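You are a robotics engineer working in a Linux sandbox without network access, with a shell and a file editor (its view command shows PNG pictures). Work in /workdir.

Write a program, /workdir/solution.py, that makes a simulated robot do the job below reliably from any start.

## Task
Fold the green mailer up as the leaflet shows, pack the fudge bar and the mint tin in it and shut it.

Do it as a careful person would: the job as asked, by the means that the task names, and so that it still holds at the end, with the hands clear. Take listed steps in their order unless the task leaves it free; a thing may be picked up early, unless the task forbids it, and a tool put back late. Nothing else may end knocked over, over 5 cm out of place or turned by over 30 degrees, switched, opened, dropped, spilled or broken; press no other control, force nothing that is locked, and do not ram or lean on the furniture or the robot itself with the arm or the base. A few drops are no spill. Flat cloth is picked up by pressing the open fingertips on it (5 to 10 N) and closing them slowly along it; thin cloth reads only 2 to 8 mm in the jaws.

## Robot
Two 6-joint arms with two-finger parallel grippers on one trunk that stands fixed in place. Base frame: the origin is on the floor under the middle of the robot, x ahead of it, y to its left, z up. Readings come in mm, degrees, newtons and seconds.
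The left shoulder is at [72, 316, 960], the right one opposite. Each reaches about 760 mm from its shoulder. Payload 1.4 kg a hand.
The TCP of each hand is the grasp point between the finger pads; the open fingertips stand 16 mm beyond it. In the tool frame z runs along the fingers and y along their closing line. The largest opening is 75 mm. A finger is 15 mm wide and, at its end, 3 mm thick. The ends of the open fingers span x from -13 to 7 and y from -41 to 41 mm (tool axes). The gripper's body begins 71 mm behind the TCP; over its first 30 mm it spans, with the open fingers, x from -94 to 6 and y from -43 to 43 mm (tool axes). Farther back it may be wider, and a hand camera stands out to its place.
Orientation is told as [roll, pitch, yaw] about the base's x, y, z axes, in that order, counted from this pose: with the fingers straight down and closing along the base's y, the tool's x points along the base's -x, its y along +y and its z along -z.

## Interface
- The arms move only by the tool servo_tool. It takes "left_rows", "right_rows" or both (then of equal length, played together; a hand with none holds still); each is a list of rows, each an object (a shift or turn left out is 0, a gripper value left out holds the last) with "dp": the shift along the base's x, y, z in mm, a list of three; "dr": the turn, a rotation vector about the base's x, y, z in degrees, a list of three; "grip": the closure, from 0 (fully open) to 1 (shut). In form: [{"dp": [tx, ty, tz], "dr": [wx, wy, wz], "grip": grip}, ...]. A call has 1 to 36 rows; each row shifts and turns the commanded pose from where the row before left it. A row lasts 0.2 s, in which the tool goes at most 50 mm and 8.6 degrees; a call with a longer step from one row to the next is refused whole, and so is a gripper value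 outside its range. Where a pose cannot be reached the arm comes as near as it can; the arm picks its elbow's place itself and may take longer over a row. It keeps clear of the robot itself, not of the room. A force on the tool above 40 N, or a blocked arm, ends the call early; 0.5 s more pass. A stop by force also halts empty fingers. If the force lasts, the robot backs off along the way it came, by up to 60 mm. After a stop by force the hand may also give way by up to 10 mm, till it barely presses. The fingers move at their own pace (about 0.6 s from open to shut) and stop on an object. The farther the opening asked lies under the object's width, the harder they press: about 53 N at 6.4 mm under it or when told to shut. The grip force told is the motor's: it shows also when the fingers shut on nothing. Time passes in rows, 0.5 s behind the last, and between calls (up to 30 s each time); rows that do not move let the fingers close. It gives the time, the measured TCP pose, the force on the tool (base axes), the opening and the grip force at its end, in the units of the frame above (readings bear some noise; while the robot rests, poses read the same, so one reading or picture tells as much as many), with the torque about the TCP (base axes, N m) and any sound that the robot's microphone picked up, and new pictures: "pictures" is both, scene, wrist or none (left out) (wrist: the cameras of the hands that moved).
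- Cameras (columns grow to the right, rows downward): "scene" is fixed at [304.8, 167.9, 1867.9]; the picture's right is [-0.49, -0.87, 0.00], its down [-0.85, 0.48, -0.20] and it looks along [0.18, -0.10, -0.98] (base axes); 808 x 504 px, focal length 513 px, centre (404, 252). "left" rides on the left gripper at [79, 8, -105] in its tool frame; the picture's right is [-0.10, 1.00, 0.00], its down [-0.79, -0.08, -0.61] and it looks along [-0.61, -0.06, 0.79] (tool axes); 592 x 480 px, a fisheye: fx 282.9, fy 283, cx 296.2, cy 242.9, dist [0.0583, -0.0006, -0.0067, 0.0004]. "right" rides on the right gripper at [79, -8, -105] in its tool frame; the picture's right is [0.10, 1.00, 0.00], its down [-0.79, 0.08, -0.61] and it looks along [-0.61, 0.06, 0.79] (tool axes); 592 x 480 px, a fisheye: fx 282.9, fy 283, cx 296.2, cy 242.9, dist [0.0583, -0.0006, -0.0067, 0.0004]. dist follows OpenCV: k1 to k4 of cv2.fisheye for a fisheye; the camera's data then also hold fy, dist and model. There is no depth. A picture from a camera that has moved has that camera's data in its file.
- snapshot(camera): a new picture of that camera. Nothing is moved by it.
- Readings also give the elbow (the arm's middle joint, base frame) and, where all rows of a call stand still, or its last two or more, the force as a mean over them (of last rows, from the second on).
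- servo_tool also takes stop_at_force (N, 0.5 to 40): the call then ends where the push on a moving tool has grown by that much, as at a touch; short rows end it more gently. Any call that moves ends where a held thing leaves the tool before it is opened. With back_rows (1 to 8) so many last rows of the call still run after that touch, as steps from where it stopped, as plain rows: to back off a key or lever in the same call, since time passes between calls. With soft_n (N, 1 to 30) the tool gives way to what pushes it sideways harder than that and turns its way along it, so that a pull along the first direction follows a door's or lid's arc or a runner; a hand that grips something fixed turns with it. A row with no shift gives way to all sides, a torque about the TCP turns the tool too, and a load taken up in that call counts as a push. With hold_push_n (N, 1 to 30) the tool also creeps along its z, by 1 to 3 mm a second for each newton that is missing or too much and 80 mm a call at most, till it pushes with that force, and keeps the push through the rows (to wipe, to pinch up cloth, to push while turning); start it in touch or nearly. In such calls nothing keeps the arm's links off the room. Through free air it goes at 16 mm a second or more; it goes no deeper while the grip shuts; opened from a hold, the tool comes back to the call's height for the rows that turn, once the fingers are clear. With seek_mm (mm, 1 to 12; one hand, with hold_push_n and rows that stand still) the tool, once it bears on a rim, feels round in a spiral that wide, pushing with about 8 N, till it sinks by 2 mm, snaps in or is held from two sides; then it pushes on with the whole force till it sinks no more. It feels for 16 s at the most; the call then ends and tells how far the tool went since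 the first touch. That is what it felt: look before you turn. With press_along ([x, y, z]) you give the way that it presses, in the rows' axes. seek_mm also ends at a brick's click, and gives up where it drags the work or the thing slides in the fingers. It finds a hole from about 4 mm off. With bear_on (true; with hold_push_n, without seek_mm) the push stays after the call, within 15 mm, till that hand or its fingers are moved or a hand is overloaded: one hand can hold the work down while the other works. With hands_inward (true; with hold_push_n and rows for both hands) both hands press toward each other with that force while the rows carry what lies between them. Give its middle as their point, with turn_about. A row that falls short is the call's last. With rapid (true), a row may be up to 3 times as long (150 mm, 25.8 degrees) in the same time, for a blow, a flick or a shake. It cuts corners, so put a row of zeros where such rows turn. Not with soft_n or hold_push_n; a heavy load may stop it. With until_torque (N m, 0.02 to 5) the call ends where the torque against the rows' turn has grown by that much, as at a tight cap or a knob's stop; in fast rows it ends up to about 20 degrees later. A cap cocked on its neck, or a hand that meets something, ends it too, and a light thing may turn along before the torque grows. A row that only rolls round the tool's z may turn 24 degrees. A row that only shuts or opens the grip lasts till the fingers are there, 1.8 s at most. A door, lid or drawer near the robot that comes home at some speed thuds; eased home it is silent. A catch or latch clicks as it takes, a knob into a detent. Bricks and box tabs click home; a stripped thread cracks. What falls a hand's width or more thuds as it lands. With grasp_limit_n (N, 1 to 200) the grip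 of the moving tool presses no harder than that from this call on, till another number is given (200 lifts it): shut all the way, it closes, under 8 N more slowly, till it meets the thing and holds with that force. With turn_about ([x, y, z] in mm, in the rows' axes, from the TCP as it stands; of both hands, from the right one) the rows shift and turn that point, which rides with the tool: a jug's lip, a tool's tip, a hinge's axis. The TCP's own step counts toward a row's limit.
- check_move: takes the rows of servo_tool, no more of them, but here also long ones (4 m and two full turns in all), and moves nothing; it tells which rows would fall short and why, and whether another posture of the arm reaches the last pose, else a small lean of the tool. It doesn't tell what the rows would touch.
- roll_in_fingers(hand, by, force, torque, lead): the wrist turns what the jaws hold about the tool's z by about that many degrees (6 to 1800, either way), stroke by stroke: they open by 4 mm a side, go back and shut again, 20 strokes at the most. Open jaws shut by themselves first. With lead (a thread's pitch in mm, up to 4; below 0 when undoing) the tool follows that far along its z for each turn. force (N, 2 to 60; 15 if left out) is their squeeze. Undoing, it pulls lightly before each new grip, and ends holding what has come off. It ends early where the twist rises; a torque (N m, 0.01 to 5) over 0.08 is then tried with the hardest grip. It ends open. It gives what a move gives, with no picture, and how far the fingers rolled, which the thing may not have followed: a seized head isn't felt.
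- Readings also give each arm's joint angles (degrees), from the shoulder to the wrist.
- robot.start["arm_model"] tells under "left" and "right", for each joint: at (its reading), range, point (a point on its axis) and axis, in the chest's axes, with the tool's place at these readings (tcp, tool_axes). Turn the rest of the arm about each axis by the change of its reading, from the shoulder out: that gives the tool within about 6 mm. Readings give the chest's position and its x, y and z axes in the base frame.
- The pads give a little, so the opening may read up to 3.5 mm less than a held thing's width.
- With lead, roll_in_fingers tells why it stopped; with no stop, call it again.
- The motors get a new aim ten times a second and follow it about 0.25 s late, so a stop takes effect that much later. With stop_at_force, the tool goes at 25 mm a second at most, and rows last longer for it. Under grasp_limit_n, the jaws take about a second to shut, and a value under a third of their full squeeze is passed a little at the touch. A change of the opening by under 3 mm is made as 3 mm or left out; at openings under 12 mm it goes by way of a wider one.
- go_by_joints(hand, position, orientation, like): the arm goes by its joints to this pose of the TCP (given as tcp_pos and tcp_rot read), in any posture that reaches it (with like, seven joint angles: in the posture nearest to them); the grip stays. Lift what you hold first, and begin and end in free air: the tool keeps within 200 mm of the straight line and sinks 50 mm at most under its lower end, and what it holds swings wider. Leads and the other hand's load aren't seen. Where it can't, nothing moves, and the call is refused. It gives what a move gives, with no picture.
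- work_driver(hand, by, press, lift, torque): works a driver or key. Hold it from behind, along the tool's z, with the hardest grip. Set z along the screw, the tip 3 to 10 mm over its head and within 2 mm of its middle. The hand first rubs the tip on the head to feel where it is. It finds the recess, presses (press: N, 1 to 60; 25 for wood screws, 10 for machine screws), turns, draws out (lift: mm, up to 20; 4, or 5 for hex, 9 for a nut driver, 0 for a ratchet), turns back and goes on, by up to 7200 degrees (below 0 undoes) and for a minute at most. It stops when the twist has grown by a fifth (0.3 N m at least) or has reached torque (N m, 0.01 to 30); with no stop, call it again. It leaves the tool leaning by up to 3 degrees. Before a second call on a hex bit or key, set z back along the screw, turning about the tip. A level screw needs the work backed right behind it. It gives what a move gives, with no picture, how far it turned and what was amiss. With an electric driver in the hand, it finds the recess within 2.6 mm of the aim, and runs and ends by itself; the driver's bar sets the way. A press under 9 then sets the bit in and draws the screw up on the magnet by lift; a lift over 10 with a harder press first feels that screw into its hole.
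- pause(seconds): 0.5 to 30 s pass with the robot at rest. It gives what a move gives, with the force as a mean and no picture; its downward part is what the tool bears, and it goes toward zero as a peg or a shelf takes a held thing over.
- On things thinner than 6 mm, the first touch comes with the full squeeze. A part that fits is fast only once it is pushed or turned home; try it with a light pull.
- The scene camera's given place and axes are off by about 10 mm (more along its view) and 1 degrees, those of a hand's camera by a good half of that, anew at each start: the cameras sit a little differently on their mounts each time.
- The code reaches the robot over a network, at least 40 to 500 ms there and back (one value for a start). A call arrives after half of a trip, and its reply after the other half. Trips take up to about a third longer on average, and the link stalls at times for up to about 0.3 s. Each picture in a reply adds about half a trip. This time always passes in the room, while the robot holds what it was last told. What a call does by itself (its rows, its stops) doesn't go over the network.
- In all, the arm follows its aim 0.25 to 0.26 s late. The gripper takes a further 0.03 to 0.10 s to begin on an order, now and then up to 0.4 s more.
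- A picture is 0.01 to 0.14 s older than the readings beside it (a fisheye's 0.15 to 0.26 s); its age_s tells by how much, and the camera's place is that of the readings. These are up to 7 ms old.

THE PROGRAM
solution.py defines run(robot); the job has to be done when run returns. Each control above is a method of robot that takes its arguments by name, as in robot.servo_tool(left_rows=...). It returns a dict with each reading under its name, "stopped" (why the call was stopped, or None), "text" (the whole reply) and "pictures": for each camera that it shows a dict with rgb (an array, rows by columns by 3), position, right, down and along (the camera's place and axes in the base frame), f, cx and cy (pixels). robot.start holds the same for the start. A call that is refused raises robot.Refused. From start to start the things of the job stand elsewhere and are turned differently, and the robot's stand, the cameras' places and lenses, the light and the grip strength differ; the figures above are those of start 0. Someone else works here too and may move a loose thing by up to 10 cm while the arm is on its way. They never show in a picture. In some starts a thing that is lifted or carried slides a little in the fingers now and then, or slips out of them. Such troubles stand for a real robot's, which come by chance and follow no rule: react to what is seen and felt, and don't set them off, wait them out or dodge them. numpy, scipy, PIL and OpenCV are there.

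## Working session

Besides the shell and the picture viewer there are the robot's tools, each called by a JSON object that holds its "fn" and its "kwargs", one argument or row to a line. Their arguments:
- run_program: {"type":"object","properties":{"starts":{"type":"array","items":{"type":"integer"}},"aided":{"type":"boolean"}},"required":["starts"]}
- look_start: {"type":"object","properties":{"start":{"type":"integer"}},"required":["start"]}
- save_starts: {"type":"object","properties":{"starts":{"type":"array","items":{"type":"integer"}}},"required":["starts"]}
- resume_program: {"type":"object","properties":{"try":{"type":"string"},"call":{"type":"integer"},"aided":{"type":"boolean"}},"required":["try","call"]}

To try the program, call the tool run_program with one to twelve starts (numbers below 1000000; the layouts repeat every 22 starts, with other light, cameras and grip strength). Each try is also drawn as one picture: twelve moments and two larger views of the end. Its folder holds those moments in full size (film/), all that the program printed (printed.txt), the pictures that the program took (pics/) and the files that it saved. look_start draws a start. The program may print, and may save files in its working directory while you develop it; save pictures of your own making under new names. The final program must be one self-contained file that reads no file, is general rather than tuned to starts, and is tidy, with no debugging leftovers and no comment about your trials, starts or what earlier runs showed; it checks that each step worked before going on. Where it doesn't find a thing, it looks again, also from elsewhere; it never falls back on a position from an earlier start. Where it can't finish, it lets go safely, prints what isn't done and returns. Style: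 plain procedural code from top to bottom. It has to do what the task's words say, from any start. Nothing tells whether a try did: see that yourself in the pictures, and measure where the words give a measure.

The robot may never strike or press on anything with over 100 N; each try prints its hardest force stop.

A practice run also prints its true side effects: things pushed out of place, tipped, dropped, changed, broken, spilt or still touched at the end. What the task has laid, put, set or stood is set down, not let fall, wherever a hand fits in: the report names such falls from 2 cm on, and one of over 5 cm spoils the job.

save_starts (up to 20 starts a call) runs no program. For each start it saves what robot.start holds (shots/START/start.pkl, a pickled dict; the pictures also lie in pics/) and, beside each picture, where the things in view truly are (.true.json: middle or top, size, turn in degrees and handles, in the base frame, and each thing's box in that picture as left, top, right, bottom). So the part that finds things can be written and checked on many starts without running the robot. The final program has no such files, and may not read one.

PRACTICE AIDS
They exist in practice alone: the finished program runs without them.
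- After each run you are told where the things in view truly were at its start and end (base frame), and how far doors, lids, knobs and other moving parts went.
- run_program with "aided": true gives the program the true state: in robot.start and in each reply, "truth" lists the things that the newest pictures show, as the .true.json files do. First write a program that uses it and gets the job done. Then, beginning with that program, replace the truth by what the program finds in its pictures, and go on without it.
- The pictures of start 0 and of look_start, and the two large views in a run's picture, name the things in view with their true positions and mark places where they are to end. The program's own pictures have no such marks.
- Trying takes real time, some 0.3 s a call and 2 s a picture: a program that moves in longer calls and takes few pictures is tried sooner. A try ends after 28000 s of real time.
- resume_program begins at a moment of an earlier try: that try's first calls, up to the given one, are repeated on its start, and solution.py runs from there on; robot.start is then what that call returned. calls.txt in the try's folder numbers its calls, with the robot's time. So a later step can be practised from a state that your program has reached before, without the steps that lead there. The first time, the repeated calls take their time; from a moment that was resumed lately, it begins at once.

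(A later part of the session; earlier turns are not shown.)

```bash
cd /workdir && cat dev/parts/57_table.py dev/parts/58_locate.py dev/parts/60_tools.py dev/parts/65_slide.py dev/parts/70_walls.py
```

```text
def map_table(views):
    """Find the table's near edge and ends, the wall beside it, and the foot of the leaflet that stands at its back."""
    xs, ys = np.arange(120, 850, 5), np.arange(-750, 751, 5)
    grid = np.stack([*np.meshgrid(xs, ys, indexing="ij"), np.zeros((len(xs), len(ys)))], axis=-1)
    votes = np.zeros((2, len(xs), len(ys)))
    for view in views:
        pixels, sight = project(view, grid), grid - view.camera[0]
        weight = sample(view.clear, pixels) * (sight[..., 2] / np.linalg.norm(sight, axis=-1)) ** 4
        votes += weight * [sample(view.colour["table"], pixels) > 1, sample(view.colour["mailer"], pixels) < 1]
    wood = votes[0] > 0.3 * votes[1] + 1e-3
    wood = cv2.morphologyEx(wood.astype(np.uint8), cv2.MORPH_OPEN, np.ones((5, 5))) > 0
    middle = np.abs(ys) < 450
    near = np.percentile(xs[wood[:, middle].argmax(axis=0)], 35)
    strip = wood[(xs > near + 20) & (xs < near + 220)].mean(axis=0) > 0.4
    behind = xs > near + 370
    blank = np.zeros(wood.shape, np.uint8)
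    for rim, _, _ in mailer_faces(box.place, box.folds):
        cv2.fillPoly(blank, [((rim[:, 1::-1] - (ys[0], xs[0])) / 5).round().astype(np.int32)], 1)
    solid = ~wood & (cv2.dilate(blank, np.ones((5, 5))) == 0)
    solid = cv2.morphologyEx(solid.astype(np.uint8), cv2.MORPH_OPEN, np.ones((5, 25))) > 0
    rows = np.flatnonzero(behind & solid[:, np.abs(ys) < 380].any(axis=1))
    far = xs[rows[0]] if len(rows) else near + 430
    rig.table = SimpleNamespace(near=near, far=far, right=ys[strip].min(), left=ys[strip].max())
    rig.wall = rig.table.left + 10
    rig.fixtures = np.mgrid[far:far + 1, -450:451:25, 20:321:25].reshape(3, -1).T.astype(float)



# ---------------------------------------------------------------- finding the mailer and the items again

def overlap(views, maps, faces):
    return sum((silhouette(view, faces, 2) * image).sum() for view, image in zip(views, maps))


def fit_mailer(views, names, span):
    """The mailer's place, its folds with the named ones measured, and the share of its outline that fits.
    The hands' views are lined up with the mailer on the way."""
    folds, maps = dict(box.folds), [greenness(view, -1)[::2, ::2] for view in views]
    swaying = [view for view in views if view.name in HANDS]
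    place = search_place(views, folds, box.place, span, span[0] // 6)
    place = fit_outline(views, lambda values: mailer_faces(values, folds), place, vec(10, 10, 4), "mailer", (15, 9, 6), swaying)[0]
    for name in names + names[:-1][::-1]:
        angles = box.folds[name] + np.arange(-144, 110, 6)
        least, most = {"ear": (-50, 125), "lid": (-26, 98), "floor": (-6, 12)}.get(name.split()[-1], (-6, 125))
        angles = angles[(angles > least) & (angles < most)]
        folds[name] = max(angles, key=lambda angle: overlap(views, maps, mailer_faces(place, {**folds, name: angle}))
                          - len(PANELS[name].face) / 30 * abs(angle - box.folds[name]))
    values, share = fit_outline(views, lambda values: mailer_faces(values[:3], {**folds, **dict(zip(names, values[3:]))}),
                                np.r_[place, [folds[name] for name in names]], np.r_[10, 10, 4, [3] * len(names)],
                                "mailer", (7, 4, 3), swaying)
    folds.update({name: np.clip(angle, folds[name] - 5, folds[name] + 5) for name, angle in zip(names, values[3:])})
    return values[:3], folds, share


def looks():
    """Ever more views of the table: first with the hands at rest, then from other places."""
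    for hand in HANDS:
        rest(hand)
    views = take_views("scene", *HANDS)
    yield views
    for x, y, heading in ((330, min(440, rig.wall - 140), 25), (340, 170, -20)):
        for hand in HANDS:
            travel(hand, stop(vec(x, -y * SIDE[hand], 215), tool_axes(-heading * SIDE[hand], 0, 12), 0), hold=0.4)
            views = views + take_views(hand)
            rest(hand)
        yield views


def in_mailer(place):
    return box.folds["left outer"] > 60 and (np.abs((place - box.place) @ yawed(box.place[2]))[:2] < (85, 55)).all()


def past_walls(view):
    """The view without what the mailer's raised panels hide."""
    raised = [(np.maximum(rim, (-np.inf, -np.inf, 20)),) for rim, _, _ in mailer_faces(box.place, box.folds) if rim[:, 2].max() > 30]
    hidden = cv2.dilate(silhouette(view, raised), np.ones((3, 3))) if raised else 0
    return SimpleNamespace(**{**vars(view), "clear": view.clear * (1 - hidden)})


def fit_item(name, views):
    """An item's place on the table or in the mailer, or None if the views don't show it."""
    table, (length, width, height) = rig.table, ITEMS[name]
    views = [past_walls(view) for view in views]
    xs, ys = np.arange(table.near + 4, table.far, 4), np.arange(table.right + 8, table.left - 7, 4)
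    grid = np.stack([*np.meshgrid(xs, ys, indexing="ij"), np.full((len(xs), len(ys)), height)], axis=-1)
    shown, seen = np.zeros((2, len(xs), len(ys)), np.float32)
    for view in views:
        pixels, sight = project(view, grid), grid - view.camera[0]
        weight = sample(view.clear, pixels) * (sight[..., 2] / np.linalg.norm(sight, axis=-1)) ** 2
        shown += weight * sample(closed(view.colour[name] > 1, 5), pixels)
        seen += weight
    best = (0.5, None)
    for turn in range(-90, 90, 10):
        local = np.abs(np.mgrid[-68:69:4, -68:69:4].transpose(1, 2, 0) @ yawed(turn)[:2, :2])
        beyond = (local - vec(length, width) / 2).max(axis=2)
        inside, around = ([cv2.filter2D(image, -1, part / part.sum(), borderType=cv2.BORDER_CONSTANT) for image in (shown, seen)]
                          for part in (beyond < 0, (beyond > 6) & (beyond < 18)))
        scores = (inside[0] / (inside[1] + 0.05) - 2 * around[0] / (around[1] + 0.01))[3:-3, 3:-3]
        if scores.max() > best[0]:
            best = scores.max(), vec(*grid[3:-3, 3:-3].reshape(-1, 3)[scores.argmax(), :2], turn)
    if best[1] is None:
        return None
    floor = CARD if in_mailer(best[1]) else 0
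    return fit_outline(views, lambda values: item_faces(name, values, floor), best[1], vec(4, 4, 4), name, (8, 5, 3))[0]


def locate(names=(), items=()):
    """Bring the mailer's place, the named folds and the named items up to date."""
    names = [name for name in names if not (box.latched and name in ("front", "back"))]
    for views in looks():
        missing = ["mailer"]
        for span in ((30, 30, 10), (132, 132, 44)):
            lined_up = [SimpleNamespace(**vars(view)) for view in views]
            place, folds, share = fit_mailer(lined_up, names, span)
            if share > 0.6:
                box.place, box.folds = place, folds
                places = {name: fit_item(name, lined_up) for name in items}
                rig.items.update({name: place for name, place in places.items() if place is not None})
                missing = [name for name, place in places.items() if place is None]
                break
        if not missing:
            return
    raise Failed(f"the {missing[0]} doesn't show as it should")


# ---------------------------------------------------------------- holding the mailer down, and lifting a flap

def elbow_room(hand, stops):
    """How much room a way through the stops leaves to the joints' limits and to the robot itself."""
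    arm, first = rig.arms[hand], posture(hand, stops[0])
    track = None if first is None else straight_track(hand, stops, 250, 100, (first, stops[0][2], stops[0][3]))
    if track is None:
        return -np.inf
    away = posture(OTHER[hand], rest_pose(OTHER[hand]))
    aims = [(leaning_in(arm, joints, force), opening) for joints, opening, force in track]
    return min(min(2 * joint_margin(arm, aim), self_clearance(hand, aim, opening, away)) for aim, opening in aims)


def roomy(hand, choices):
    """The first of these lists of stops that leaves enough room, or else the one that leaves the most."""
    return max(choices, key=lambda stops: min(elbow_room(hand, stops), 14))


def hold_stops(point, axes, force):
    point = point - vec(0, 0, min(axes[2] @ (x, y, 0) for x in (-5, 6) for y in (-3, 3)))
    return [stop(point + vec(0, 0, 25), axes, 0), stop(point, axes, 0), stop(point, axes, 0, (0, 0, -force))]


def hold_down(hand, stops):
    travel(hand, stops[0])
    move(hand, stops[1:], 50)


def let_up(hand, height=30):
    position, axes = aimed_pose(hand)
    move(hand, [stop(position, axes), stop(position + vec(0, 0, height), axes)], 100)


def grip_card(hand, force):
    set_opening(hand, 0, 1.2, grasp_limit_n=force)
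    if not 1.2 < width_now(hand) < 9:
        raise Failed(f"the {hand} hand hasn't got the card")


def flap_frame(crease, outward, flip, back=0.0):
    """Gives stops for the outer fingertip in the upright plane that runs from a point of a crease toward `outward`."""
    out = yawed(outward)[:, 0]

    def at(distance, height, tilt, opening, push=0.0, lift=0.0):
        axes = tool_axes(outward + 90 * flip, flip * tilt, back)
        point = vec(*crease[:2], height) + distance * out
        return stop(point + axes[:, 1] * flip * opening / 2, axes, opening, vec(0, 0, lift) - push * out)

    return at


def work(hand, stops, speed=80, turn=32, hold=0.0):
    """Take a hand through the stops; the other one, if it holds the mailer down, leans against its push."""
    track, other = straight_track(hand, stops, speed, turn), rig.arms[OTHER[hand]]
    if track is None:
        raise Failed(f"the {hand} hand can't reach its path")
    track += track[-1:] * round(hold / 0.2)
    bracing = [(other.posture, other.opening, vec(*-0.5 * force[:2], other.force[2])) for _, _, force in track]
    play({hand: track, OTHER[hand]: bracing} if other.force[2] < 0 else {hand: track})


def swing(hand, stops, speed=80):
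    """Push a flap round through the stops, each aimed farther by what the soft arm fell short at those before."""
    extra = np.zeros(3)
    for position, axes, opening, force in stops:
        work(hand, [stop(position + extra, axes, opening, force)], speed)
        extra = np.clip(extra + 0.6 * (position - pose_now(hand)[0]), -14, 14)


def bear_down(hand, force, hold=0.0):
    """Press with this force where the fingertips now stand."""
    move(hand, [stop(pose_now(hand)[0], aimed_pose(hand)[1], None, force)], 100, hold=hold)


def lift_stops(at, length, angle, push=10):
    """Set a fingertip against a flat flap's edge, carry the edge up by friction, and let it go."""
    stops = [at(length + 12, 25, 6, 40), at(length + 12, 0, 6, 40, 0, -3), at(length, 0, 6, 40, 4, -4),
             at(length, 0, 6, 40, push, -4)]
    for a in np.linspace(0, angle, 7)[1:]:
        stops.append(at(length * cos(a), length * sin(a) + 0.5, 6 - 0.85 * a, 40, push * cos(a) + 2 * sin(a), 2 * cos(a) - push * sin(a)))
    return stops + [stop(*stops[-1][:3]), at(length + 15, length * sin(angle), 10, 40)]


def lift_edge(hand, stops):
    travel(hand, stops[0])
    move(hand, stops[1:2], 60, hold=0.2)
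    work(hand, stops[2:4], 40, hold=0.2)
    work(hand, stops[4:-2], 90, hold=1)
    work(hand, stops[-2:], 120)


def pushing(at, angle, radius, force=0.0, tilt=50, down=0.0):
    """The stop at which shut fingers bear on the back of a flap that stands at `angle`."""
    return at(radius * cos(angle) + 4 * sin(angle), radius * sin(angle) - 3 * cos(angle) + 1.5, tilt, 0,
              force * sin(angle), force * cos(angle) - down)




# ---------------------------------------------------------------- laying the blank out

MIDDLE = vec(0, 55, 0)
PRESS_POINTS = [(s * u, v) for s in (-1, 1) for u, v in
                ((190, 0), (125, 0), (110, -88), (110, 88), (55, -88), (45, 250), (95, 185), (40, 175), (0, 0))]


def placed(place, points):
    return points @ yawed(place[2]).T + vec(place[0], place[1], 0)


def way_between(start, goal, steps):
    """Places on the way from start to goal at which the mailer keeps off the leaflet."""
    rim = mailer_points((0, 0, 0), box.folds, "rim")
    places = []
    for share in np.linspace(0, 1, steps + 1):
        yaw = start[2] + share * wrap(goal[2] - start[2])
        middle = (1 - share) * placed(start, MIDDLE) + share * placed(goal, MIDDLE)
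        place = vec(*(middle - yawed(yaw) @ MIDDLE)[:2], yaw)
        place[0] -= max(0, placed(place, rim)[:, 0].max() - rig.table.far + 20) * min(1, 5 * share)
        places.append(place)
    return places


def plan_stroke(way, force):
    """Two fingertips' stops that press on the flat blank, as far apart as can be, and take it along the way."""
    options, obstacles = {hand: [] for hand in HANDS}, obstacle_points()
    for u, v in PRESS_POINTS:
        path = np.array([placed(place, vec(u, v, CARD)) for place in way])
        for hand in HANDS if path[:, 0].min() > rig.table.near + 15 else ():
            arm, axes = rig.arms[hand], tool_axes(0, SIDE[hand] * 20)
            stops = hold_stops(path[0], axes, force)
            stops += [stop(stops[1][0] + b - path[0], axes, 0, 0.6 * force * unit(b - a + 1e-6) - vec(0, 0, force))
                      for a, b in zip(path, path[1:])]
            stops.append(stop(stops[-1][0] + vec(0, 0, 25), axes, 0))
            postures = [posture(hand, place) for place in stops]
            if all(joints is not None for joints in postures):
                aims = [leaning_in(arm, joints, place[3]) for joints, place in zip(postures, stops)]
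                if min(min(2 * joint_margin(arm, aim), self_clearance(hand, aim, 0),
                           least_distance(arm_balls(hand, aim, 0), arm.radii + 12, obstacles, 0)) for aim in aims) > 8:
                    options[hand].append((path[0], stops, aims))
    pairs = [(left, right) for left in options["left"] for right in options["right"] if left[0][1] > right[0][1] + 60]
    for left, right in sorted(pairs, key=lambda pair: -np.linalg.norm(pair[0][0] - pair[1][0])):
        if all(self_clearance("left", a, 0, b) > 14 for a, b in zip(left[2], right[2])):
            return {"left": left[1], "right": right[1]}
    return None


def move_both(stops, speed=80, turn=32, hold=0.0):
    tracks = {hand: straight_track(hand, stops[hand], speed, turn) for hand in stops}
    if None in tracks.values():
        raise Failed("a hand can't reach its path")
    count = max(len(track) for track in tracks.values())
    play({hand: [track[max(0, (i + 1) * len(track) // count - 1)] for i in range(count)]
          + track[-1:] * round(hold / 0.2) for hand, track in tracks.items()})


def is_at(goal, distance, turn):
    return (abs(wrap(goal[2] - box.place[2])) < turn
            and np.linalg.norm(placed(goal, MIDDLE) - placed(box.place, MIDDLE)) < distance)


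def sideways_place():
    """Where the blank lies with its lid toward one hand and its front wall toward the other."""
    x = max(min(400, rig.table.far - SIDE_EDGE - 25), rig.table.near + 95)
    return vec(x, 35, 180) if cos(box.place[2]) < -0.5 else vec(x, np.clip(rig.wall - 550, -55, -35), 0)


def slide_blank():
    """Slide and turn the flat blank by one stroke toward its sideways place, under two fingertips."""
    goal = sideways_place()
    turn, distance = abs(wrap(goal[2] - box.place[2])), np.linalg.norm(placed(goal, MIDDLE) - placed(box.place, MIDDLE))
    beyond = box.place + 1.2 * vec(*(goal - box.place)[:2], wrap(goal[2] - box.place[2]))
    way = way_between(box.place, beyond, int(turn / 3.5 + distance / 12) + 2)
    for count in (14, 10, 7, 4):
        stops = plan_stroke(way[:count + 1], 6)
        if stops:
            break
    else:
        raise Failed("the hands can't reach the blank")
    for hand in sorted(HANDS, key=lambda hand: -self_clearance(hand, posture(hand, stops[hand][0]), 0)):
        travel(hand, stops[hand][0], hold=0)
    move_both({hand: stops[hand][1:3] for hand in HANDS}, 60)
    move_both({hand: stops[hand][3:-1] for hand in HANDS}, 90)
    move_both({hand: [stop(*pose_now(hand)), stops[hand][-1]] for hand in HANDS}, 150)
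    box.place = way[:count + 1][-2]


# ---------------------------------------------------------------- the front and back walls

def hands_by_side():
    """The hands on the front's side and on the lid's side."""
    return ("right", "left") if cos(box.place[2]) > 0 else ("left", "right")


def working_line(farther=0.0):
    """The u of the line across the sideways mailer along which the hands work, or of one so much farther from the robot."""
    return np.sign(cos(box.place[2])) * (np.clip(375 - box.place[0], -25, 12) + farther)


def across(hand, u, v, toward, back=0.0):
    """Stops in the plane across the crease at v; `toward` is 1 for the lid's side and -1 for the front's."""
    return flap_frame(on_box(u, v, 0), box.place[2] + 90 * toward, SIDE[hand], back)


def holding(hand, u, v, lean, back=0.0, force=18):
    """Stops that press on the flat card with the wrist leaning to the hand's own side."""
    return hold_stops(on_box(u, v, CARD), tool_axes(wrap(4 * box.place[2]) / 4, SIDE[hand] * lean, back), force)


def rock_floor_up():
    """Hold the back wall down and lift the front edge, so that the back crease keeps the blank off the table."""
    (front, back), u = hands_by_side(), working_line()
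    hold_down(back, holding(back, u, 105, 25, force=20))
    lift_edge(front, lift_stops(across(front, u, FLOOR_V, -1), FRONT_EDGE + FLOOR_V, 30))


def start_front_wall():
    rock_floor_up()
    (front, back), u = hands_by_side(), working_line()
    at = across(front, u, -FLOOR_V, -1)
    move(front, [at(WALL + 20, 30, 50, 0), at(WALL + 14, 5, 50, 0), at(WALL - 15, 4, 50, 0)], 100)
    let_up(back)
    stops = holding(back, u, 12, 20)
    move(back, stops[:1])
    move(back, stops[1:], 50)
    work(front, [pushing(at, a, 47, 6) for a in (25, 50)], 100, hold=0.6)
    work(front, [at(80, 25, 50, 0), at(80, 70, 50, 0)], 100)
    let_up(back, 50)
    box.folds.update(floor=3, front=24, back=6)


def fold_back_wall():
    (front, back), u = hands_by_side(), working_line()
    at, length = across(back, u, FLOOR_V, 1), TUCK_EDGE - FLOOR_V
    travel(back, at(length + 20, 40, 50, 0))
    hold = holding(front, u, -35, 51, force=22)
    hold_down(front, hold)
    box.folds["floor"] = 0
    move(back, [at(length + 14, 5, 50, 0), at(length - 16, 5, 50, 0)])
    work(back, [pushing(at, a, 212, 1.5) for a in (15, 30, 45, 60, 75, 90)], 180, hold=1.2)
    work(back, [pushing(at, a, 212, 0, tilt) for a, tilt in ((70, 50), (50, 52), (32, 60))] + [at(150, 45, 68, 0)], 200)
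    work(back, [pushing(at, 45, 52, 0, 68)], 120)
    swing(back, [pushing(at, a, 53, 7, 78 - a / 5) for a in (60, 78, 96, 112, 126, 139)])
    forward = on_box(0, -1, 0) - on_box(0, 0, 0)
    bear_down(back, 4 * forward - vec(0, 0, 13))
    aside = stop(hold[1][0] + vec(0, 0, 8) - 175 * hold[1][1][:, 2], hold[1][1])
    move(front, [hold[1], aside], 150)
    for wait in (0.4, 0.4, 7):
        bear_down(back, 5 * forward - vec(0, 0, 21), wait)
    move(back, [pushing(at, 140, 48, 0, 48, 6), pushing(at, 130, 48, 0, 50, 2)], 60)
    move(front, [stop(hold[1][0] + vec(0, 0, 10), hold[1][1]), hold[2]], 120)
    work(back, [pushing(at, a, 48, 0, 60) for a in (115, 98, 80)] + [at(70, 60, 50, 0)], 100)
    at = across(back, u, FLOOR_V, 1, 45)
    work(back, [at(70, 255, 10, 0), at(-65, 255, 5, 0), at(-65, 208, 5, 0)], 200, 40)
    work(back, [at(30, 208, 5, 0)], 100, hold=0.4)
    work(back, [at(-55, 190, 5, 0)], 100)
    let_up(front, 50)
    box.folds["back"] = 80


def fold_front_wall():
    front, back = hands_by_side()
    at = across(front, working_line(45), -FLOOR_V, -1)
    travel(front, at(WALL + 25, 55, 58, 0))
    hold_down(back, roomy(back, [holding(back, working_line(-2), 12, 3, tilt) for tilt in (26, 22, 18)]))
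    move(front, [at(WALL + 14, 4, 58, 0), at(WALL - 15, 4, 58, 0)], 100)
    swing(front, [pushing(at, a, 49, 7, 56 + a / 16) for a in (25, 45, 63, 81, 98, 113, 127)])
    work(front, [pushing(at, 141, 49, 10, 64, 2)], 60, hold=5)
    work(front, [pushing(at, a, 47, 0, 58) for a in (120, 95, 70)] + [at(75, 60, 50, 0)], 100)
    let_up(back, 80)
    box.folds["front"] = 80


def turn_box():
    """Take the mailer by its front wall and turn that toward the robot."""
    hand, u, goal = hands_by_side()[1], working_line(-15), facing_place()
    way = [box.place + share * vec(*(goal - box.place)[:2], wrap(goal[2] - box.place[2])) for share in np.linspace(0, 1, 9)]

    def grasp(angle, place, height=0.0, above=0.0, opening=None):
        axes = tool_axes(place[2] + 90 + 90 * SIDE[hand], SIDE[hand] * (angle - 90), 24)
        point = placed(place, vec(u, -FLOOR_V - 38 * cos(angle), 38 * sin(angle) + height))
        return stop(point - above * axes[:, 2], axes, opening)

    stops = roomy(hand, [[grasp(angle, box.place, 0, 42, 50), grasp(angle, box.place), *(grasp(angle, place, 3) for place in way),
                          grasp(angle, goal), grasp(angle, goal, 0, 45)] for angle in (86, 90, 95)])
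    travel(hand, stops[0])
    move(hand, stops[1:2], 100)
    grip_card(hand, 15)
    move(hand, stops[2:-1], 100, 40)
    set_opening(hand, 50)
    move(hand, stops[-1:], 100)
    box.place = goal
```

```bash
cd /workdir && cat dev/parts/72_ears.py dev/parts/75_items.py
```

```text
# ---------------------------------------------------------------- the ears and the side walls

def facing_place():
    """Where the mailer stands with its front wall toward the robot."""
    return vec(max(392, rig.table.near + 68), 0, -90)


def bearing(name, point, folds, axes, force=0.0, gap=4.0):
    """The stop at which shut fingers bear on the outside of a panel, at a point of the flat blank, with these folds."""
    turn, origin = panel_frames(box.place, {**box.folds, **folds})[name]
    return stop(turn @ vec(*point, -gap) + origin, axes, 0, force * turn[:, 2])


def box_axes(hand, lean, back, heading=0.0):
    """Tool axes for the mailer with its lid away from the robot; lean and heading count toward the hand's own side."""
    return tool_axes(box.place[2] + 90 - SIDE[hand] * heading, SIDE[hand] * lean, back)


def on_front_wall(hand, angle=90.0, height=0.0, down=0.0, above=0.0):
    """The stop at which a hand, leaning to its own side, has the middle of the front wall between its fingers.
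    Lifted by `height`, the mailer's far side rises the most."""
    axes = box_axes(hand, angle - 90, 48 + height / 6, -90)
    along = yawed(box.place[2]) @ vec(0, -cos(angle), sin(angle))
    return stop(on_box(SIDE[hand] * 5, -FLOOR_V, 1.5 + height) + (28 + above) * along, axes, None, (0, 0, -down))


def grip_front_wall(hand):
    """Take the front wall, stand it upright, and hold the mailer down by it."""
    angle = min(box.folds["front"], 90)
    travel(hand, stop(*on_front_wall(hand, angle, above=60)[:2], 56))
    move(hand, [on_front_wall(hand, angle)], hold=0.2)
    grip_card(hand, 25)
    if not is_at(facing_place(), 7, 3):
        move(hand, [on_front_wall(hand, angle, 3)])
        box.place = facing_place()
        move(hand, [on_front_wall(hand, angle, 3)], 60, 20)
    move(hand, [on_front_wall(hand, angle, down=6), on_front_wall(hand, down=12)], 60)
    box.folds["front"] = 90


def release_front_wall(hand):
    move(hand, [on_front_wall(hand)])
    set_opening(hand, 36)
    move(hand, [on_front_wall(hand, above=65)], 120)


def fold_ear(hand, end):
    """Sweep an ear round as far as it goes and hold it there, so that it stays at about a right angle."""
    name, s = f"{hand} {end} ear", SIDE[hand]
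    if end == "back":
        point, approach = (s * (EAR_U + 38), FLOOR_V + 18), [on_box(s * 168, 98, 45), on_box(s * 122, 96, 20)]
        tools = (45, 4, 0), (48, -8, 16), (53, -10, 26), (55, -9, 28), (57, -6, 28), (58, -3, 29), (58, 0, 32)
    else:
        point, approach = (s * (EAR_U + 38), -FLOOR_V - 26), [on_box(s * 165, -100, 70), on_box(s * 128, -92, 26)]
        tools = (35, 5), (35, 5), (35, 10), (35, 15), (30, 20), (25, 22), (22, 22)
    axes = [box_axes(hand, *tool) for tool in tools]
    travel(hand, stop(approach[0], axes[0], 0))
    move(hand, [stop(approach[1], axes[0])], 100)
    work(hand, [bearing(name, point, {name: a}, tool, 2.5) for a, tool in zip((0, 25, 50, 75, 100, 120), axes)], 100)
    work(hand, [bearing(name, point, {name: 153 if end == "back" else 135}, axes[-1], 3)], 60, hold=4)
    work(hand, [bearing(name, point, {name: a}, axes[4]) for a in (110, 80, 55)], 100)
    box.folds[name] = 92


def stand_back_wall(hand):
    """Push the lid from behind, by its wing, till the back wall's ears stand on the floor."""
    s, axes = SIDE[hand], box_axes(hand, 58, 8)

    def behind(u, angle):
        return bearing(hand + " wing", (s * u, 185), {"back": angle, "lid": 0, hand + " wing": 0}, axes, gap=7)

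    travel(hand, stop(*behind(172, 60)[:2], 0))
    move(hand, [behind(110, 60), behind(110, 80)], 100)
    move(hand, [behind(110, 100)], 50, hold=0.6)
    move(hand, [behind(110, 86), behind(172, 86)], 100)
    box.folds["back"] = 91


def astride(hand, u, height, opening=None, down=0.0, v=12):
    """The stop at which a hand has its side's doubled wall between the fingers."""
    return stop(on_box(SIDE[hand] * u, v, height), box_axes(hand, 0, 42), opening, (0, 0, -down))


def roll_side_wall(hand):
    """Raise the outer wall, and roll the inner wall over the ears and down into the mailer."""
    s, holder = SIDE[hand], OTHER[hand]

    def crank(outer, roll, radius, v, lean, back, force, opening=0):
        folds = {hand + " outer": outer, hand + " top": roll / 2, hand + " inner": roll / 2}
        position, axes, _, push = bearing(hand + " inner", (s * (163 + radius), v), folds, box_axes(hand, lean, back), force, 3)
        return stop(position - s * axes[:, 1] * opening / 2, axes, opening, push)

    low = box_axes(hand, 50, 0)
    travel(hand, stop(on_box(s * (SIDE_EDGE + 20), -25, 35), low, 0))
    move(holder, [on_front_wall(holder, 90), on_front_wall(holder, 90, 24)], 60)
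    move(hand, [stop(on_box(s * (SIDE_EDGE + 14), -25, 5), low), stop(on_box(s * (SIDE_EDGE - 9), -25, 5), low)])
    move(holder, [on_front_wall(holder), on_front_wall(holder, down=12)], 60)
    work(hand, [crank(a, 0, 44, v, 50, back, 2) for a, v, back in ((15, -15, 0), (35, -8, 8), (55, 0, 18), (75, 6, 28), (92, 10, 36))], 130)
    work(hand, [crank(92, roll, 40, 12, lean, 42, 5, opening) for roll, lean, opening in ((25, 35, 0), (45, 18, 0), (65, 5, 30), (80, 0, 66))], 80)
    work(hand, [astride(hand, 85, 62, 66, 6), astride(hand, 85, 42, 58, 8), astride(hand, 85, 24, 46, 4)], 60, hold=0.4)
    work(hand, [astride(hand, 87, 20, 32, 2), astride(hand, 90, 20, 16)], 20)


def press_home(hand):
    """Press on the doubled wall's top with the palm, ever harder, up to a firm push; then ease off."""
    for down in range(12, 37, 4):
        move(hand, [astride(hand, 90, 8, down=down, v=24)], 40, hold=0.2)
        if rig.reply[hand + "_wrist_force"][2] > 26:
            break
    move(hand, [astride(hand, 90, pose_now(hand)[0][2], down=6, v=24)])


def pinch_wall(hand):
    """Pinch the doubled wall till its tabs stand over their slots."""
    set_opening(hand, 0, 1.0, grasp_limit_n=38)
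    if width_now(hand) < 7:
        raise Failed(f"the {hand} wall isn't between the fingers")
    if width_now(hand) > 9.5:
        move(hand, [astride(hand, 90, 34)], 20, hold=0.4)
        move(hand, [astride(hand, 90, 20)], 40)


def slide_down_wall(hand):
    """Grip the pinched wall anew till the grip is light enough to slide on it, and bring the palm down on its top."""
    for _ in range(10):
        set_opening(hand, 14, 0.2)
        set_opening(hand, 0, 1.2, grasp_limit_n=9)
        if width_now(hand) < 9.6 and rig.reply[hand + "_finger_force"] < 19:
            move(hand, [astride(hand, 90, 8, down=4, v=24)], 30)
            if rig.reply[hand + "_finger_force"] < 22:
                return True
            move(hand, [astride(hand, 90, 20)], 60)
    return False


def seat_tabs(hand):
    """Press the doubled wall down through the pinching fingers till its tabs click into their slots."""
    clicks = rig.clicks
    for _ in range(4):
        try:
            pinch_wall(hand)
            is_down = slide_down_wall(hand)
            if is_down:
                press_home(hand)
            if is_down or rig.clicks > clicks:
                set_opening(hand, 16)
                press_home(hand)
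        finally:
            if rig.clicks > clicks:
                box.latched.add(hand)
                box.folds.update(front=90, back=90)
        if hand in box.latched:
            break
        move(hand, [astride(hand, 90, 20)], 60)
    move(hand, [astride(hand, 90, 12, 26, v=22), astride(hand, 90, 30, 36), astride(hand, 90, 95, v=-15)], 100)


def fold_ears(hand):
    grip_front_wall(OTHER[hand])
    for end in ("back", "front"):
        if box.folds[f"{hand} {end} ear"] < 70:
            fold_ear(hand, end)
    rest(hand)
    release_front_wall(OTHER[hand])


def is_latched(hand):
    return hand in box.latched and box.folds[hand + " outer"] > 70


def fold_side_wall(hand):
    grip_front_wall(OTHER[hand])
    if not box.latched:
        stand_back_wall(hand)
    roll_side_wall(hand)
    box.folds.update({f"{hand} {part}": 90 for part in ("outer", "top", "inner", "front ear", "back ear")})
    seat_tabs(hand)
    rest(hand)
    release_front_wall(OTHER[hand])


# ---------------------------------------------------------------- the fudge bar and the mint tin

SQUEEZE = {"fudge bar": 5, "mint tin": 10}
PACKING_TILT = 35
PARKING_TILTS = (-15, 0, 18, 35, 48)


def on_item(place, back, height=0.0, opening=None):
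    """The stop at which a hand has an item between its fingers, with the hand's bulge along the item."""
    return stop(placed(place, vec(back / 12, 0, 4 + abs(back) / 12 + height)), tool_axes(place[2], 0, back), opening)


def plan_carry(place, way, backs):
    """The hand, the turn and the tilt with which an item at `place` can be carried along the way, or None."""
    options = []
    for hand in HANDS:
        for back in backs:
            for turn in (0, 180):
                start = place + vec(0, 0, turn)
                stops = [on_item(start, back, 50, 70), on_item(start, back)]
                stops += [on_item(point, back, height) for point, height in [(start, 16)] + way]
                options.append((min(elbow_room(hand, stops), 50) - abs(back - 25) / 10, hand, turn, back))
    room, *choice = max(options)
    return choice if room > 8 else None


def carry(name, way, backs):
    """Pick an item up, and set it down at the end of the way, a list of (place, height)."""
    choice = plan_carry(rig.items[name], way, backs)
    if choice is None:
        raise Failed(f"no hand can take the {name}")
    hand, turn, back = choice
    start = rig.items[name] + vec(0, 0, turn)
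    travel(hand, on_item(start, back, 50, 70), hold=0.4)
    seen = fit_item(name, take_views(hand))
    change = None if seen is None else vec(*(seen - start)[:2], wrap(2 * (seen[2] - start[2])) / 2)
    if change is None or np.linalg.norm(change) > 16:
        raise Failed(f"the {name} is no longer where it was")
    start = start + change
    move(hand, [on_item(start, back, 30), on_item(start, back)], 60, hold=0.2)
    set_opening(hand, 0, 2, grasp_limit_n=SQUEEZE[name])
    if not 42 < width_now(hand) < 54:
        raise Failed(f"the {hand} hand hasn't got the {name}")
    goal, floor = way[-1]
    move(hand, [on_item(place, back, height) for place, height in [(start, 16)] + way[:-1]], 130, 40)
    move(hand, [on_item(goal, back, floor + 14)], 70, hold=0.2)
    move(hand, [stop(*on_item(goal, back, floor)[:3], (0, 0, -2))], 30, hold=0.2)
    set_opening(hand, 55)
    move(hand, [on_item(goal, back, way[-2][1] + 20)], 80)
    rig.items[name] = goal


def room_beside_work(name, place):
    """How far an item at this place keeps from where the blank and the low parts of the hands will move."""
    points, xs = item_points(name, place)[:, :2], sorted([sideways_place()[0], facing_place()[0]])
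    way = np.vstack([mailer_points(step, box.folds)[::3, :2] for step in way_between(box.place, sideways_place(), 8)])
    from_hands = np.maximum(np.abs(points[:, 1]) - 362, np.maximum(xs[0] - 60 - points[:, 0], points[:, 0] - xs[1] - 130))
    return min(least_distance(points, np.full(len(points), 15), way, 0), from_hands.min())


def parking_place(name):
    """The place toward the end of the table, on the item's side, that is most out of the way."""
    table, place = rig.table, rig.items[name]
    side, end = (1, table.left - 48) if place[1] > 0 else (-1, -table.right)
    spots = [vec(x + max(350, table.near + 62), side * min(y, end - 32), 0) for y in (440, 500) for x in (0, 60, 120)]
    spots.sort(key=lambda spot: -(min(room_beside_work(name, spot), 25) // 5))
    return next((spot for spot in spots if plan_carry(place, [(spot, 0)], PARKING_TILTS)), spots[0])


def is_aside(name):
    place = rig.items[name]
    if room_beside_work(name, place) > 0 and plan_carry(place, [(vec(400, np.sign(place[1]) * 170, 0), 16)], [PACKING_TILT]):
        return True
    return np.linalg.norm((parking_place(name) - place)[:2]) < 18 and abs(sin(place[2])) < 0.2


def put_aside(name):
    spot = parking_place(name)
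    carry(name, [(spot, 16), (spot, 0)], PARKING_TILTS)


def pack(name):
    """Lay an item on the mailer's floor, beside the other one if that is in already.  An item that no hand can take
    in the grip needed for that is laid within easy reach instead."""
    def across_box(place):
        return ((place - box.place) @ yawed(box.place[2]))[0]

    side, floor = np.sign(across_box(rig.items[name])), CARD
    beside = vec(*on_box(side * 165, 4, 0)[:2], box.place[2] + 90)
    for other, place in rig.items.items():
        if other != name and in_mailer(place):
            side = -np.sign(across_box(place))
            if min(-side * across_box(point) for point in item_points(other, place)) < -4:
                floor += ITEMS[other][2]
    goal = vec(*on_box(side * 31.5, 4, 0)[:2], beside[2])
    way = [(beside, 16), (beside, 82), (goal, 82), (goal, floor)]
    if plan_carry(rig.items[name], way, [PACKING_TILT]):
        carry(name, way, [PACKING_TILT])
    else:
        handy = vec(*on_box(side * 260, 4, 0)[:2], beside[2])
        carry(name, [(handy, 16), (handy, 0)], PARKING_TILTS)
```

```bash
cd /workdir && cat dev/parts/78_lid.py dev/parts/90_run.py
```

```text
# ---------------------------------------------------------------- the wings, the tuck and the lid

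CREASE_MOMENT = 290.0


def from_side(hand, tilt, turn=0.0):
    """Tool axes with the jaws closing along v, the wrist tilted to the hand's own side and turned toward the front."""
    return rotation(yawed(box.place[2])[:, 0] * turn) @ box_axes(hand, 0, tilt, -90)


def front_finger(hand, point, axes, opening, force=(0, 0, 0)):
    """The stop at which the fingertip on the front's side is at the point."""
    return stop(point - SIDE[hand] * axes[:, 1] * opening / 2, axes, opening, force)


def on_panel(name, point, folds):
    """Where a point of the flat blank is with these folds, and the way that its panel's inside faces."""
    turn, origin = panel_frames(box.place, {**box.folds, **folds})[name]
    return turn @ vec(*point) + origin, turn[:, 2]


def on_tuck(hand, folds=(), opening=None, down=0.0, away=0.0):
    """The stop at which a hand has the tuck between its fingers, with the lid and the tuck at these angles or as they are."""
    lid, tuck = folds or (box.folds["lid"], box.folds["tuck"])
    axes = from_side(hand, 46, lid + tuck)
    point = on_panel("tuck", (SIDE[hand] * 10, TUCK_V + 27, 1.5), {"lid": lid, "tuck": tuck})[0]
    return stop(point - away * axes[:, 2], axes, opening, down * yawed(box.place[2]) @ vec(0, sin(lid), -cos(lid)))


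def grip_tuck(hand):
    travel(hand, *roomy(hand, [[on_tuck(hand, opening=50, away=away)] for away in (72, 60, 50)]))
    move(hand, [on_tuck(hand)], hold=0.2)
    grip_card(hand, 25)


def release_tuck(hand):
    move(hand, [on_tuck(hand)])
    set_opening(hand, 40)
    move(hand, roomy(hand, [[on_tuck(hand, opening=40, away=away)] for away in (72, 60, 50)]), 100)


def fold_wing(hand):
    """Sweep a wing round with one finger and pinch it flat to the lid, so that it stays at over a right angle."""
    name, s = hand + " wing", SIDE[hand]

    def sweeping(angle, force, radius=44, gap=3):
        point, inward = on_panel(name, (s * (WING_U + radius), LID_V + 60, -gap), {name: angle})
        return front_finger(hand, point, from_side(hand, 62, box.folds["lid"] + max(0, 8 - angle / 5)), 62, force * inward)

    def astride_lid(u, opening):
        return stop(on_panel("lid", (s * u, LID_V + 60, 3), {})[0], from_side(hand, 62, box.folds["lid"]), opening)

    grip_tuck(OTHER[hand])
    move(OTHER[hand], [on_tuck(OTHER[hand], down=7)], 60)
    travel(hand, sweeping(0, 0, 85, 25))
    move(hand, [sweeping(0, 0, 44, 22)], 100)
    swing(hand, [sweeping(a, 4, gap=6 - a / 30) for a in (15, 38, 60, 82, 104, 124, 142)])
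    work(hand, [astride_lid(44, 30)], 50)
    set_opening(hand, 0, 2.6, grasp_limit_n=14)
    move(hand, [astride_lid(48, 44)], 40, hold=0.4)
    move(hand, [sweeping(a, 0, 35) for a in (130, 110, 90, 60)] + [sweeping(40, 0, 85)], 80)
    box.folds[name] = 98
    rest(hand)
    release_tuck(OTHER[hand])


def clawing(hand, lid, tuck, opening, lid_moment=0.0, tuck_moment=0.0, gap=2):
    """The stop at which the front fingertip bears on the tuck, with the other one behind the lid."""
    folds, crease_axis = {"lid": lid, "tuck": tuck}, yawed(box.place[2])[:, 0]
    point = on_panel("tuck", (SIDE[hand] * 5, TUCK_V + 38, -gap), folds)[0]
    levers = [np.cross(crease_axis, point - on_panel("lid", (0, v, 1.5), folds)[0]) for v in (LID_V, TUCK_V)]
    force = np.linalg.solve(levers + [crease_axis], vec(lid_moment, tuck_moment, 0))
    return front_finger(hand, point, from_side(hand, 66, max(-15, lid - 35)), opening, force)


def raise_lid(hand):
    """Push a half shut lid open again, from under its tuck.  Its crease is the softer for it."""
    def under(lid, u, gap, force=0.0):
        point, inward = on_panel("tuck", (SIDE[hand] * u, TUCK_V + 36, CARD + gap), {"lid": lid})
        return stop(point, from_side(hand, 62, 12), 0, -force * inward)

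    start = box.folds["lid"]
    travel(hand, under(start, 118, 28))
    move(hand, [under(start, 56, 28)] + [under(lid, 56, 16, 3) for lid in np.linspace(start, -22, 6)], hold=1)
    move(hand, [under(5, 56, 24), under(5, 118, 24)])
    box.folds["lid"], box.lid_give = 0, 25


def is_tuck_folded():
    return box.folds["tuck"] > 53 and box.folds["lid"] < 8


def fold_tuck(hand):
    """With the mailer held down by a side wall, bend the tuck forward; where the wrist goes no farther, lean the lid back."""
    holder = OTHER[hand]
    hold_down(holder, hold_stops(on_box(SIDE[holder] * 75, -38, 61), box_axes(holder, 64, 10), 12))
    if box.folds["lid"] + box.folds["tuck"] > 74:
        raise_lid(hand)
    else:
        grip_tuck(hand)
        way = (0, 25), (0, 50), (0, 72), (-12, 85), (-25, 99), (-38, 112)
        move(hand, [on_tuck(hand, folds, down=5) for folds in way if folds[1] > box.folds["tuck"]], 60, hold=4)
        move(hand, [on_tuck(hand, folds, down=2) for folds in ((-26, 94), (-15, 77), (-6, 64))], 60)
        box.folds.update(lid=-8, tuck=63)
        release_tuck(hand)
    let_up(holder, 45)


def shut_lid(hand):
    """Lead the pinched tuck in behind the front wall, and press the lid home."""
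    def leading(lid, opening=None):
        position, axes, _, _ = clawing(hand, lid, 110, 43)
        return stop(position, axes, opening, (0, 0, -CREASE_MOMENT / (88 * sin(max(lid, 20) + 11))))

    def pressing(lid, turn, down):
        axes = from_side(hand, 60, turn)
        return stop(on_panel("lid", (0, TUCK_V - 34, -2), {"lid": lid})[0] + SIDE[hand] * 31 * axes[:, 1], axes, 62, (0, 0, -down))

    for side in HANDS:
        if box.folds[side + " wing"] < 86:
            return fold_wing(side)
    if not is_tuck_folded():
        return fold_tuck(hand)
    lean, start = box.folds["lid"], min(box.folds["tuck"], 66)
    travel(hand, clawing(hand, lean, start, 62, gap=35))
    move(hand, [clawing(hand, lean, start, 62, gap=7)], 50)
    swing(hand, [clawing(hand, lean + share * box.lid_give, tuck, 62, *moments, 7) for share, tuck, *moments in (
        (0.4, start + 2, 80, 60), (0.65, 74, 130, 110), (0.8, 84, 140, 150), (0.9, 95, 140, 185), (1, 108, 160, 230))], 60)
    move(hand, [leading(lean + box.lid_give + 3, 46)], 50)
    set_opening(hand, 0, 1.2, grasp_limit_n=13)
    for lid in np.linspace(lean + box.lid_give + 16, 65, 5):
        if not 22 < width_now(hand) < 51 or np.linalg.norm(pose_now(hand)[0] - aimed_pose(hand)[0]) > 21:
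            set_opening(hand, OPEN)
            move(hand, [clawing(hand, lean + 15, start, OPEN, gap=gap) for gap in (0, 60)], 60)
            box.folds["lid"] = lean + lid / 4
            raise Failed("the tuck has slipped from under the finger")
        move(hand, [leading(lid)], 50)
    set_opening(hand, 62, 0.4)
    move(hand, [pressing(73, 15, 4)], 60)
    move(hand, [pressing(80, 0, 5), pressing(90, 0, 12)], 30, hold=1)
    move(hand, [pressing(90, 0, 0)])
    let_up(hand, 80)
    box.folds.update(lid=90, tuck=90)


# ---------------------------------------------------------------- the job

def survey():
    """Calibrate the hands on the flat blank, and find the table and the items."""
    for count in (8, 9, 12):
        try:
            map_table(calibrate(count))
            return locate(items=ITEMS)
        except Failed as trouble:
            print(f"While looking round: {trouble}.")
            withdraw()
    raise Failed("the things weren't found")


def step(what, is_done, action, *arguments, folds=(), items=(), tries=3):
    """A step of the job: its action is tried till the pictures after it show it done."""
    return SimpleNamespace(what=what, is_done=is_done, action=action, arguments=arguments, folds=folds, items=items, tries=tries)


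def folded(angle, *names):
    return lambda: all(box.folds[name] > angle for name in names)


def job():
    ears = {hand: (hand + " back ear", hand + " front ear") for hand in HANDS}
    walls = ("front", "back", "lid") + ears["left"] + ears["right"]
    steps = [step(f"putting the {name} aside", lambda name=name: is_aside(name), put_aside, name, items=[name])
             for name in ITEMS]
    steps += [
        step("laying the blank out", lambda: is_at(sideways_place(), 22, 6), slide_blank, items=ITEMS, tries=12),
        *steps,
        step("starting the front wall", folded(12, "front"), start_front_wall, folds=("front", "back", "floor")),
        step("folding the back wall up", folded(60, "back"), fold_back_wall, folds=walls),
        step("folding the front wall up", folded(66, "front"), fold_front_wall, folds=walls),
        step("turning the mailer", lambda: is_at(facing_place(), 45, 14), turn_box, folds=walls)]
    steps += [step(f"folding the {hand} ears in", folded(70, *ears[hand]), fold_ears, hand, folds=walls) for hand in HANDS]
    steps += [step(f"rolling the {hand} wall in", lambda hand=hand: is_latched(hand), fold_side_wall, hand,
                   folds=("front", "back", "lid", hand + " outer")) for hand in HANDS[::-1]]
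    steps += [step(f"packing the {name}", lambda name=name: in_mailer(rig.items[name]), pack, name,
                   folds=["lid"], items=ITEMS, tries=5) for name in ITEMS]
    steps += [step(f"folding the {hand} wing", folded(90, hand + " wing"), fold_wing, hand,
                   folds=("lid", "tuck", hand + " wing")) for hand in HANDS[::-1]]
    return steps + [
        step("folding the tuck", is_tuck_folded, fold_tuck, "right", folds=("lid", "tuck")),
        step("shutting the lid", folded(84, "lid"), shut_lid, "right",
             folds=("lid", "tuck", "left wing", "right wing"), tries=8)]


def carry_out(step):
    for _ in range(step.tries):
        if step.is_done():
            return
        try:
            step.action(*step.arguments)
        except Failed as trouble:
            print(f"While {step.what}: {trouble}.")
            withdraw()
        locate(step.folds, step.items)
    if not step.is_done():
        raise Failed(f"{step.what} didn't work")


def run(robot):
    get_ready(robot)
    steps = job()
    try:
        survey()
        while steps:
            carry_out(steps[0])
            steps.pop(0)
        print("The mailer is folded, packed and shut.")
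    except Failed as trouble:
        withdraw()
        print(f"Stopped: {trouble}. Not done:", ", ".join(step.what for step in steps))
```

```bash
cd /workdir && grep -n "ITEMS =" dev/parts/*.py; for d in runs/078* runs/079* runs/080* runs/081* runs/082* runs/083*; do echo "== $d"; [ -f $d/log.txt ] && grep -E "shut_lid" $d/log.txt | sed -E 's/ fudg.*//; s/ mint.*//' | awk '{print}' | sed -n 2,10p | sed -E 's/shut_lid:[0-9]+ //; s/ F[-0-9]+,[-0-9]+,[-0-9]+//; s/ r @[-0-9,]+//; s/ box[^ ]+//; s/ [lr]w=[0-9]+//g; s/^[0-9]+ //' | tr '\n' '|' ; echo; done | cut -c1-420
```

```text
dev/parts/50_vision.py:3:ITEMS = {"fudge bar": vec(85, 48, 18), "mint tin": vec(76, 48, 18)}
== runs/078_start38
e2,2,-1 w62.1/0 |e3,2,-6 w62.1/0 L=-3 T=68 |e2,1,-7 w62.1/0 L=-2 T=80 |e3,1,-9 w62.3/0 L=0 T=89 |e3,-0,-10 w62.3/1 L=2 T=96 |e5,1,-7 w62.3/0 T=103 |e1,-9,-11 w47.6/1 L=15 T=115|e1,-10,-10 w44.9/13|e-0,4,1 w44.9/14 L=19 |
== runs/079_start25

== runs/080_start25
e1,6,-0 w62.6/0 |e-1,9,1 w62.6/0 L=5 |e-2,14,5 w62.6/0 B=91 L=8 |e3,14,-6 w61.9/1 L=6|e5,17,-6 w62.2/1|e6,20,-1 w62.2/1|e2,23,11 w57.5/23 L=2 T=53|e1,25,12 w57.1/10|e1,13,2 w74.8/0 L=5 T=72 |
== runs/080_start26
e2,3,-4 w62.2/0 |e2,2,-10 w62.2/0 L=-5 T=68 |e3,3,-12 w62.2/0 T=76 |e4,1,-16 w62.2/0 T=88 |e5,0,-17 w62.2/0 T=94 |e5,2,-13 w62.2/0 L=-3 T=100 |e2,-5,-11 w46.0/2 L=6 T=116 |e2,-4,-10 w45.0/11 |e1,4,-0 w40.9/10 L=15 |
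== runs/080_start30
e3,3,0 w61.6/0 |e3,3,-5 w61.6/0 L=-4 T=68 |e2,2,-7 w61.6/0 L=-2 T=78 |e3,1,-9 w61.6/0 T=88 |e4,-0,-11 w61.6/0 L=1 T=97 |e5,1,-7 w61.7/1 T=102 |e1,-8,-10 w46.5/2 L=14 T=116|e2,-8,-9 w42.7/11 |e1,3,0 w42.6/10 L=18 |
== runs/080_start32
e1,1,-2 w61.7/0 |e1,1,-5 w61.7/0 L=-5 T=67 |e2,0,-8 w61.7/0 L=-2 T=74 |e2,-0,-10 w61.7/1 L=1 T=81 |e3,-0,-11 w61.8/0 L=2 T=92 |e4,-2,-9 w61.8/0 L=4 T=100 |e2,-9,-8 w46.6/2 L=15 T=116 |e2,-13,-7 w33.7/15|e1,-0,3 w33.5/15 L=19 |
== runs/080_start33

== runs/080_start35
e3,0,-0 w62.3/0 |e3,-0,-5 w62.3/0 L=-3 T=68 |e4,-0,-7 w62.3/0 L=-1 T=75 |e5,-2,-10 w62.3/0 L=2 T=84 |e6,-1,-11 w62.3/0 L=4 T=92 |e8,-1,-8 w62.3/1 T=100 |e3,-10,-11 w47.1/1 L=16 T=115 |e2,-12,-10 w38.8/13|e2,3,1 w38.4/12 L=19 |
== runs/081*

== runs/082*

== runs/083_start25
e1,4,-2 w62.2/0 |e0,3,-7 w62.2/0 L=-4 T=68 |e0,2,-10 w62.2/0 L=-2 T=77 |e3,3,-12 w62.2/0 T=86 |e3,2,-13 w62.2/0 T=96 |e4,3,-12 w62.2/0 L=-0 T=104 |e2,-7,-11 w45.9/1 L=10 T=115|e2,-7,-11 w43.2/12|e0,5,-0 w42.2/14 L=16 |
== runs/083_start44
e2,1,-1 w61.9/0 |e2,1,-5 w61.9/0 L=-6 |e1,2,-9 w61.9/0 L=-3 T=70 |e3,3,-11 w61.9/1 L=2 T=73 |e3,3,-11 w62.2/0 L=10 |e6,3,-17 w61.9/0 L=14 T=63|e8,1,-25 w45.6/0 L=12|e11,-3,-32 w0.0/41 L=3|e11,-0,-34 w75.0/0 L=6|
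== runs/083_start54
e0,2,-1 w62.1/0 |e1,3,-4 w62.1/0 L=-5 T=66 |e2,2,-7 w62.1/0 L=-2 T=76 |e3,1,-11 w62.1/0 L=0 T=87 |e4,2,-11 w62.1/0 T=94 |e4,-0,-12 w62.3/1 L=4 T=104 |e1,-9,-9 w47.0/2 L=15 T=115|e2,-10,-9 w37.3/10|e0,4,2 w37.3/9 L=18 |
== runs/083_start60

== runs/083_start77
e0,3,-1 w61.9/0 |e1,3,-5 w61.9/0 L=-3 T=67 |e2,1,-7 w61.9/0 L=1 T=74 |e4,1,-8 w61.9/1 L=6 T=77 |e5,-0,-10 w61.9/1 L=8 T=88 |e6,-2,-8 w62.2/1 L=10 T=99 |e2,-7,-6 w47.0/1 L=19 T=114|e1,-11,-5 w32.5/12|e1,2,5 w32.5/12 L=21 |
```

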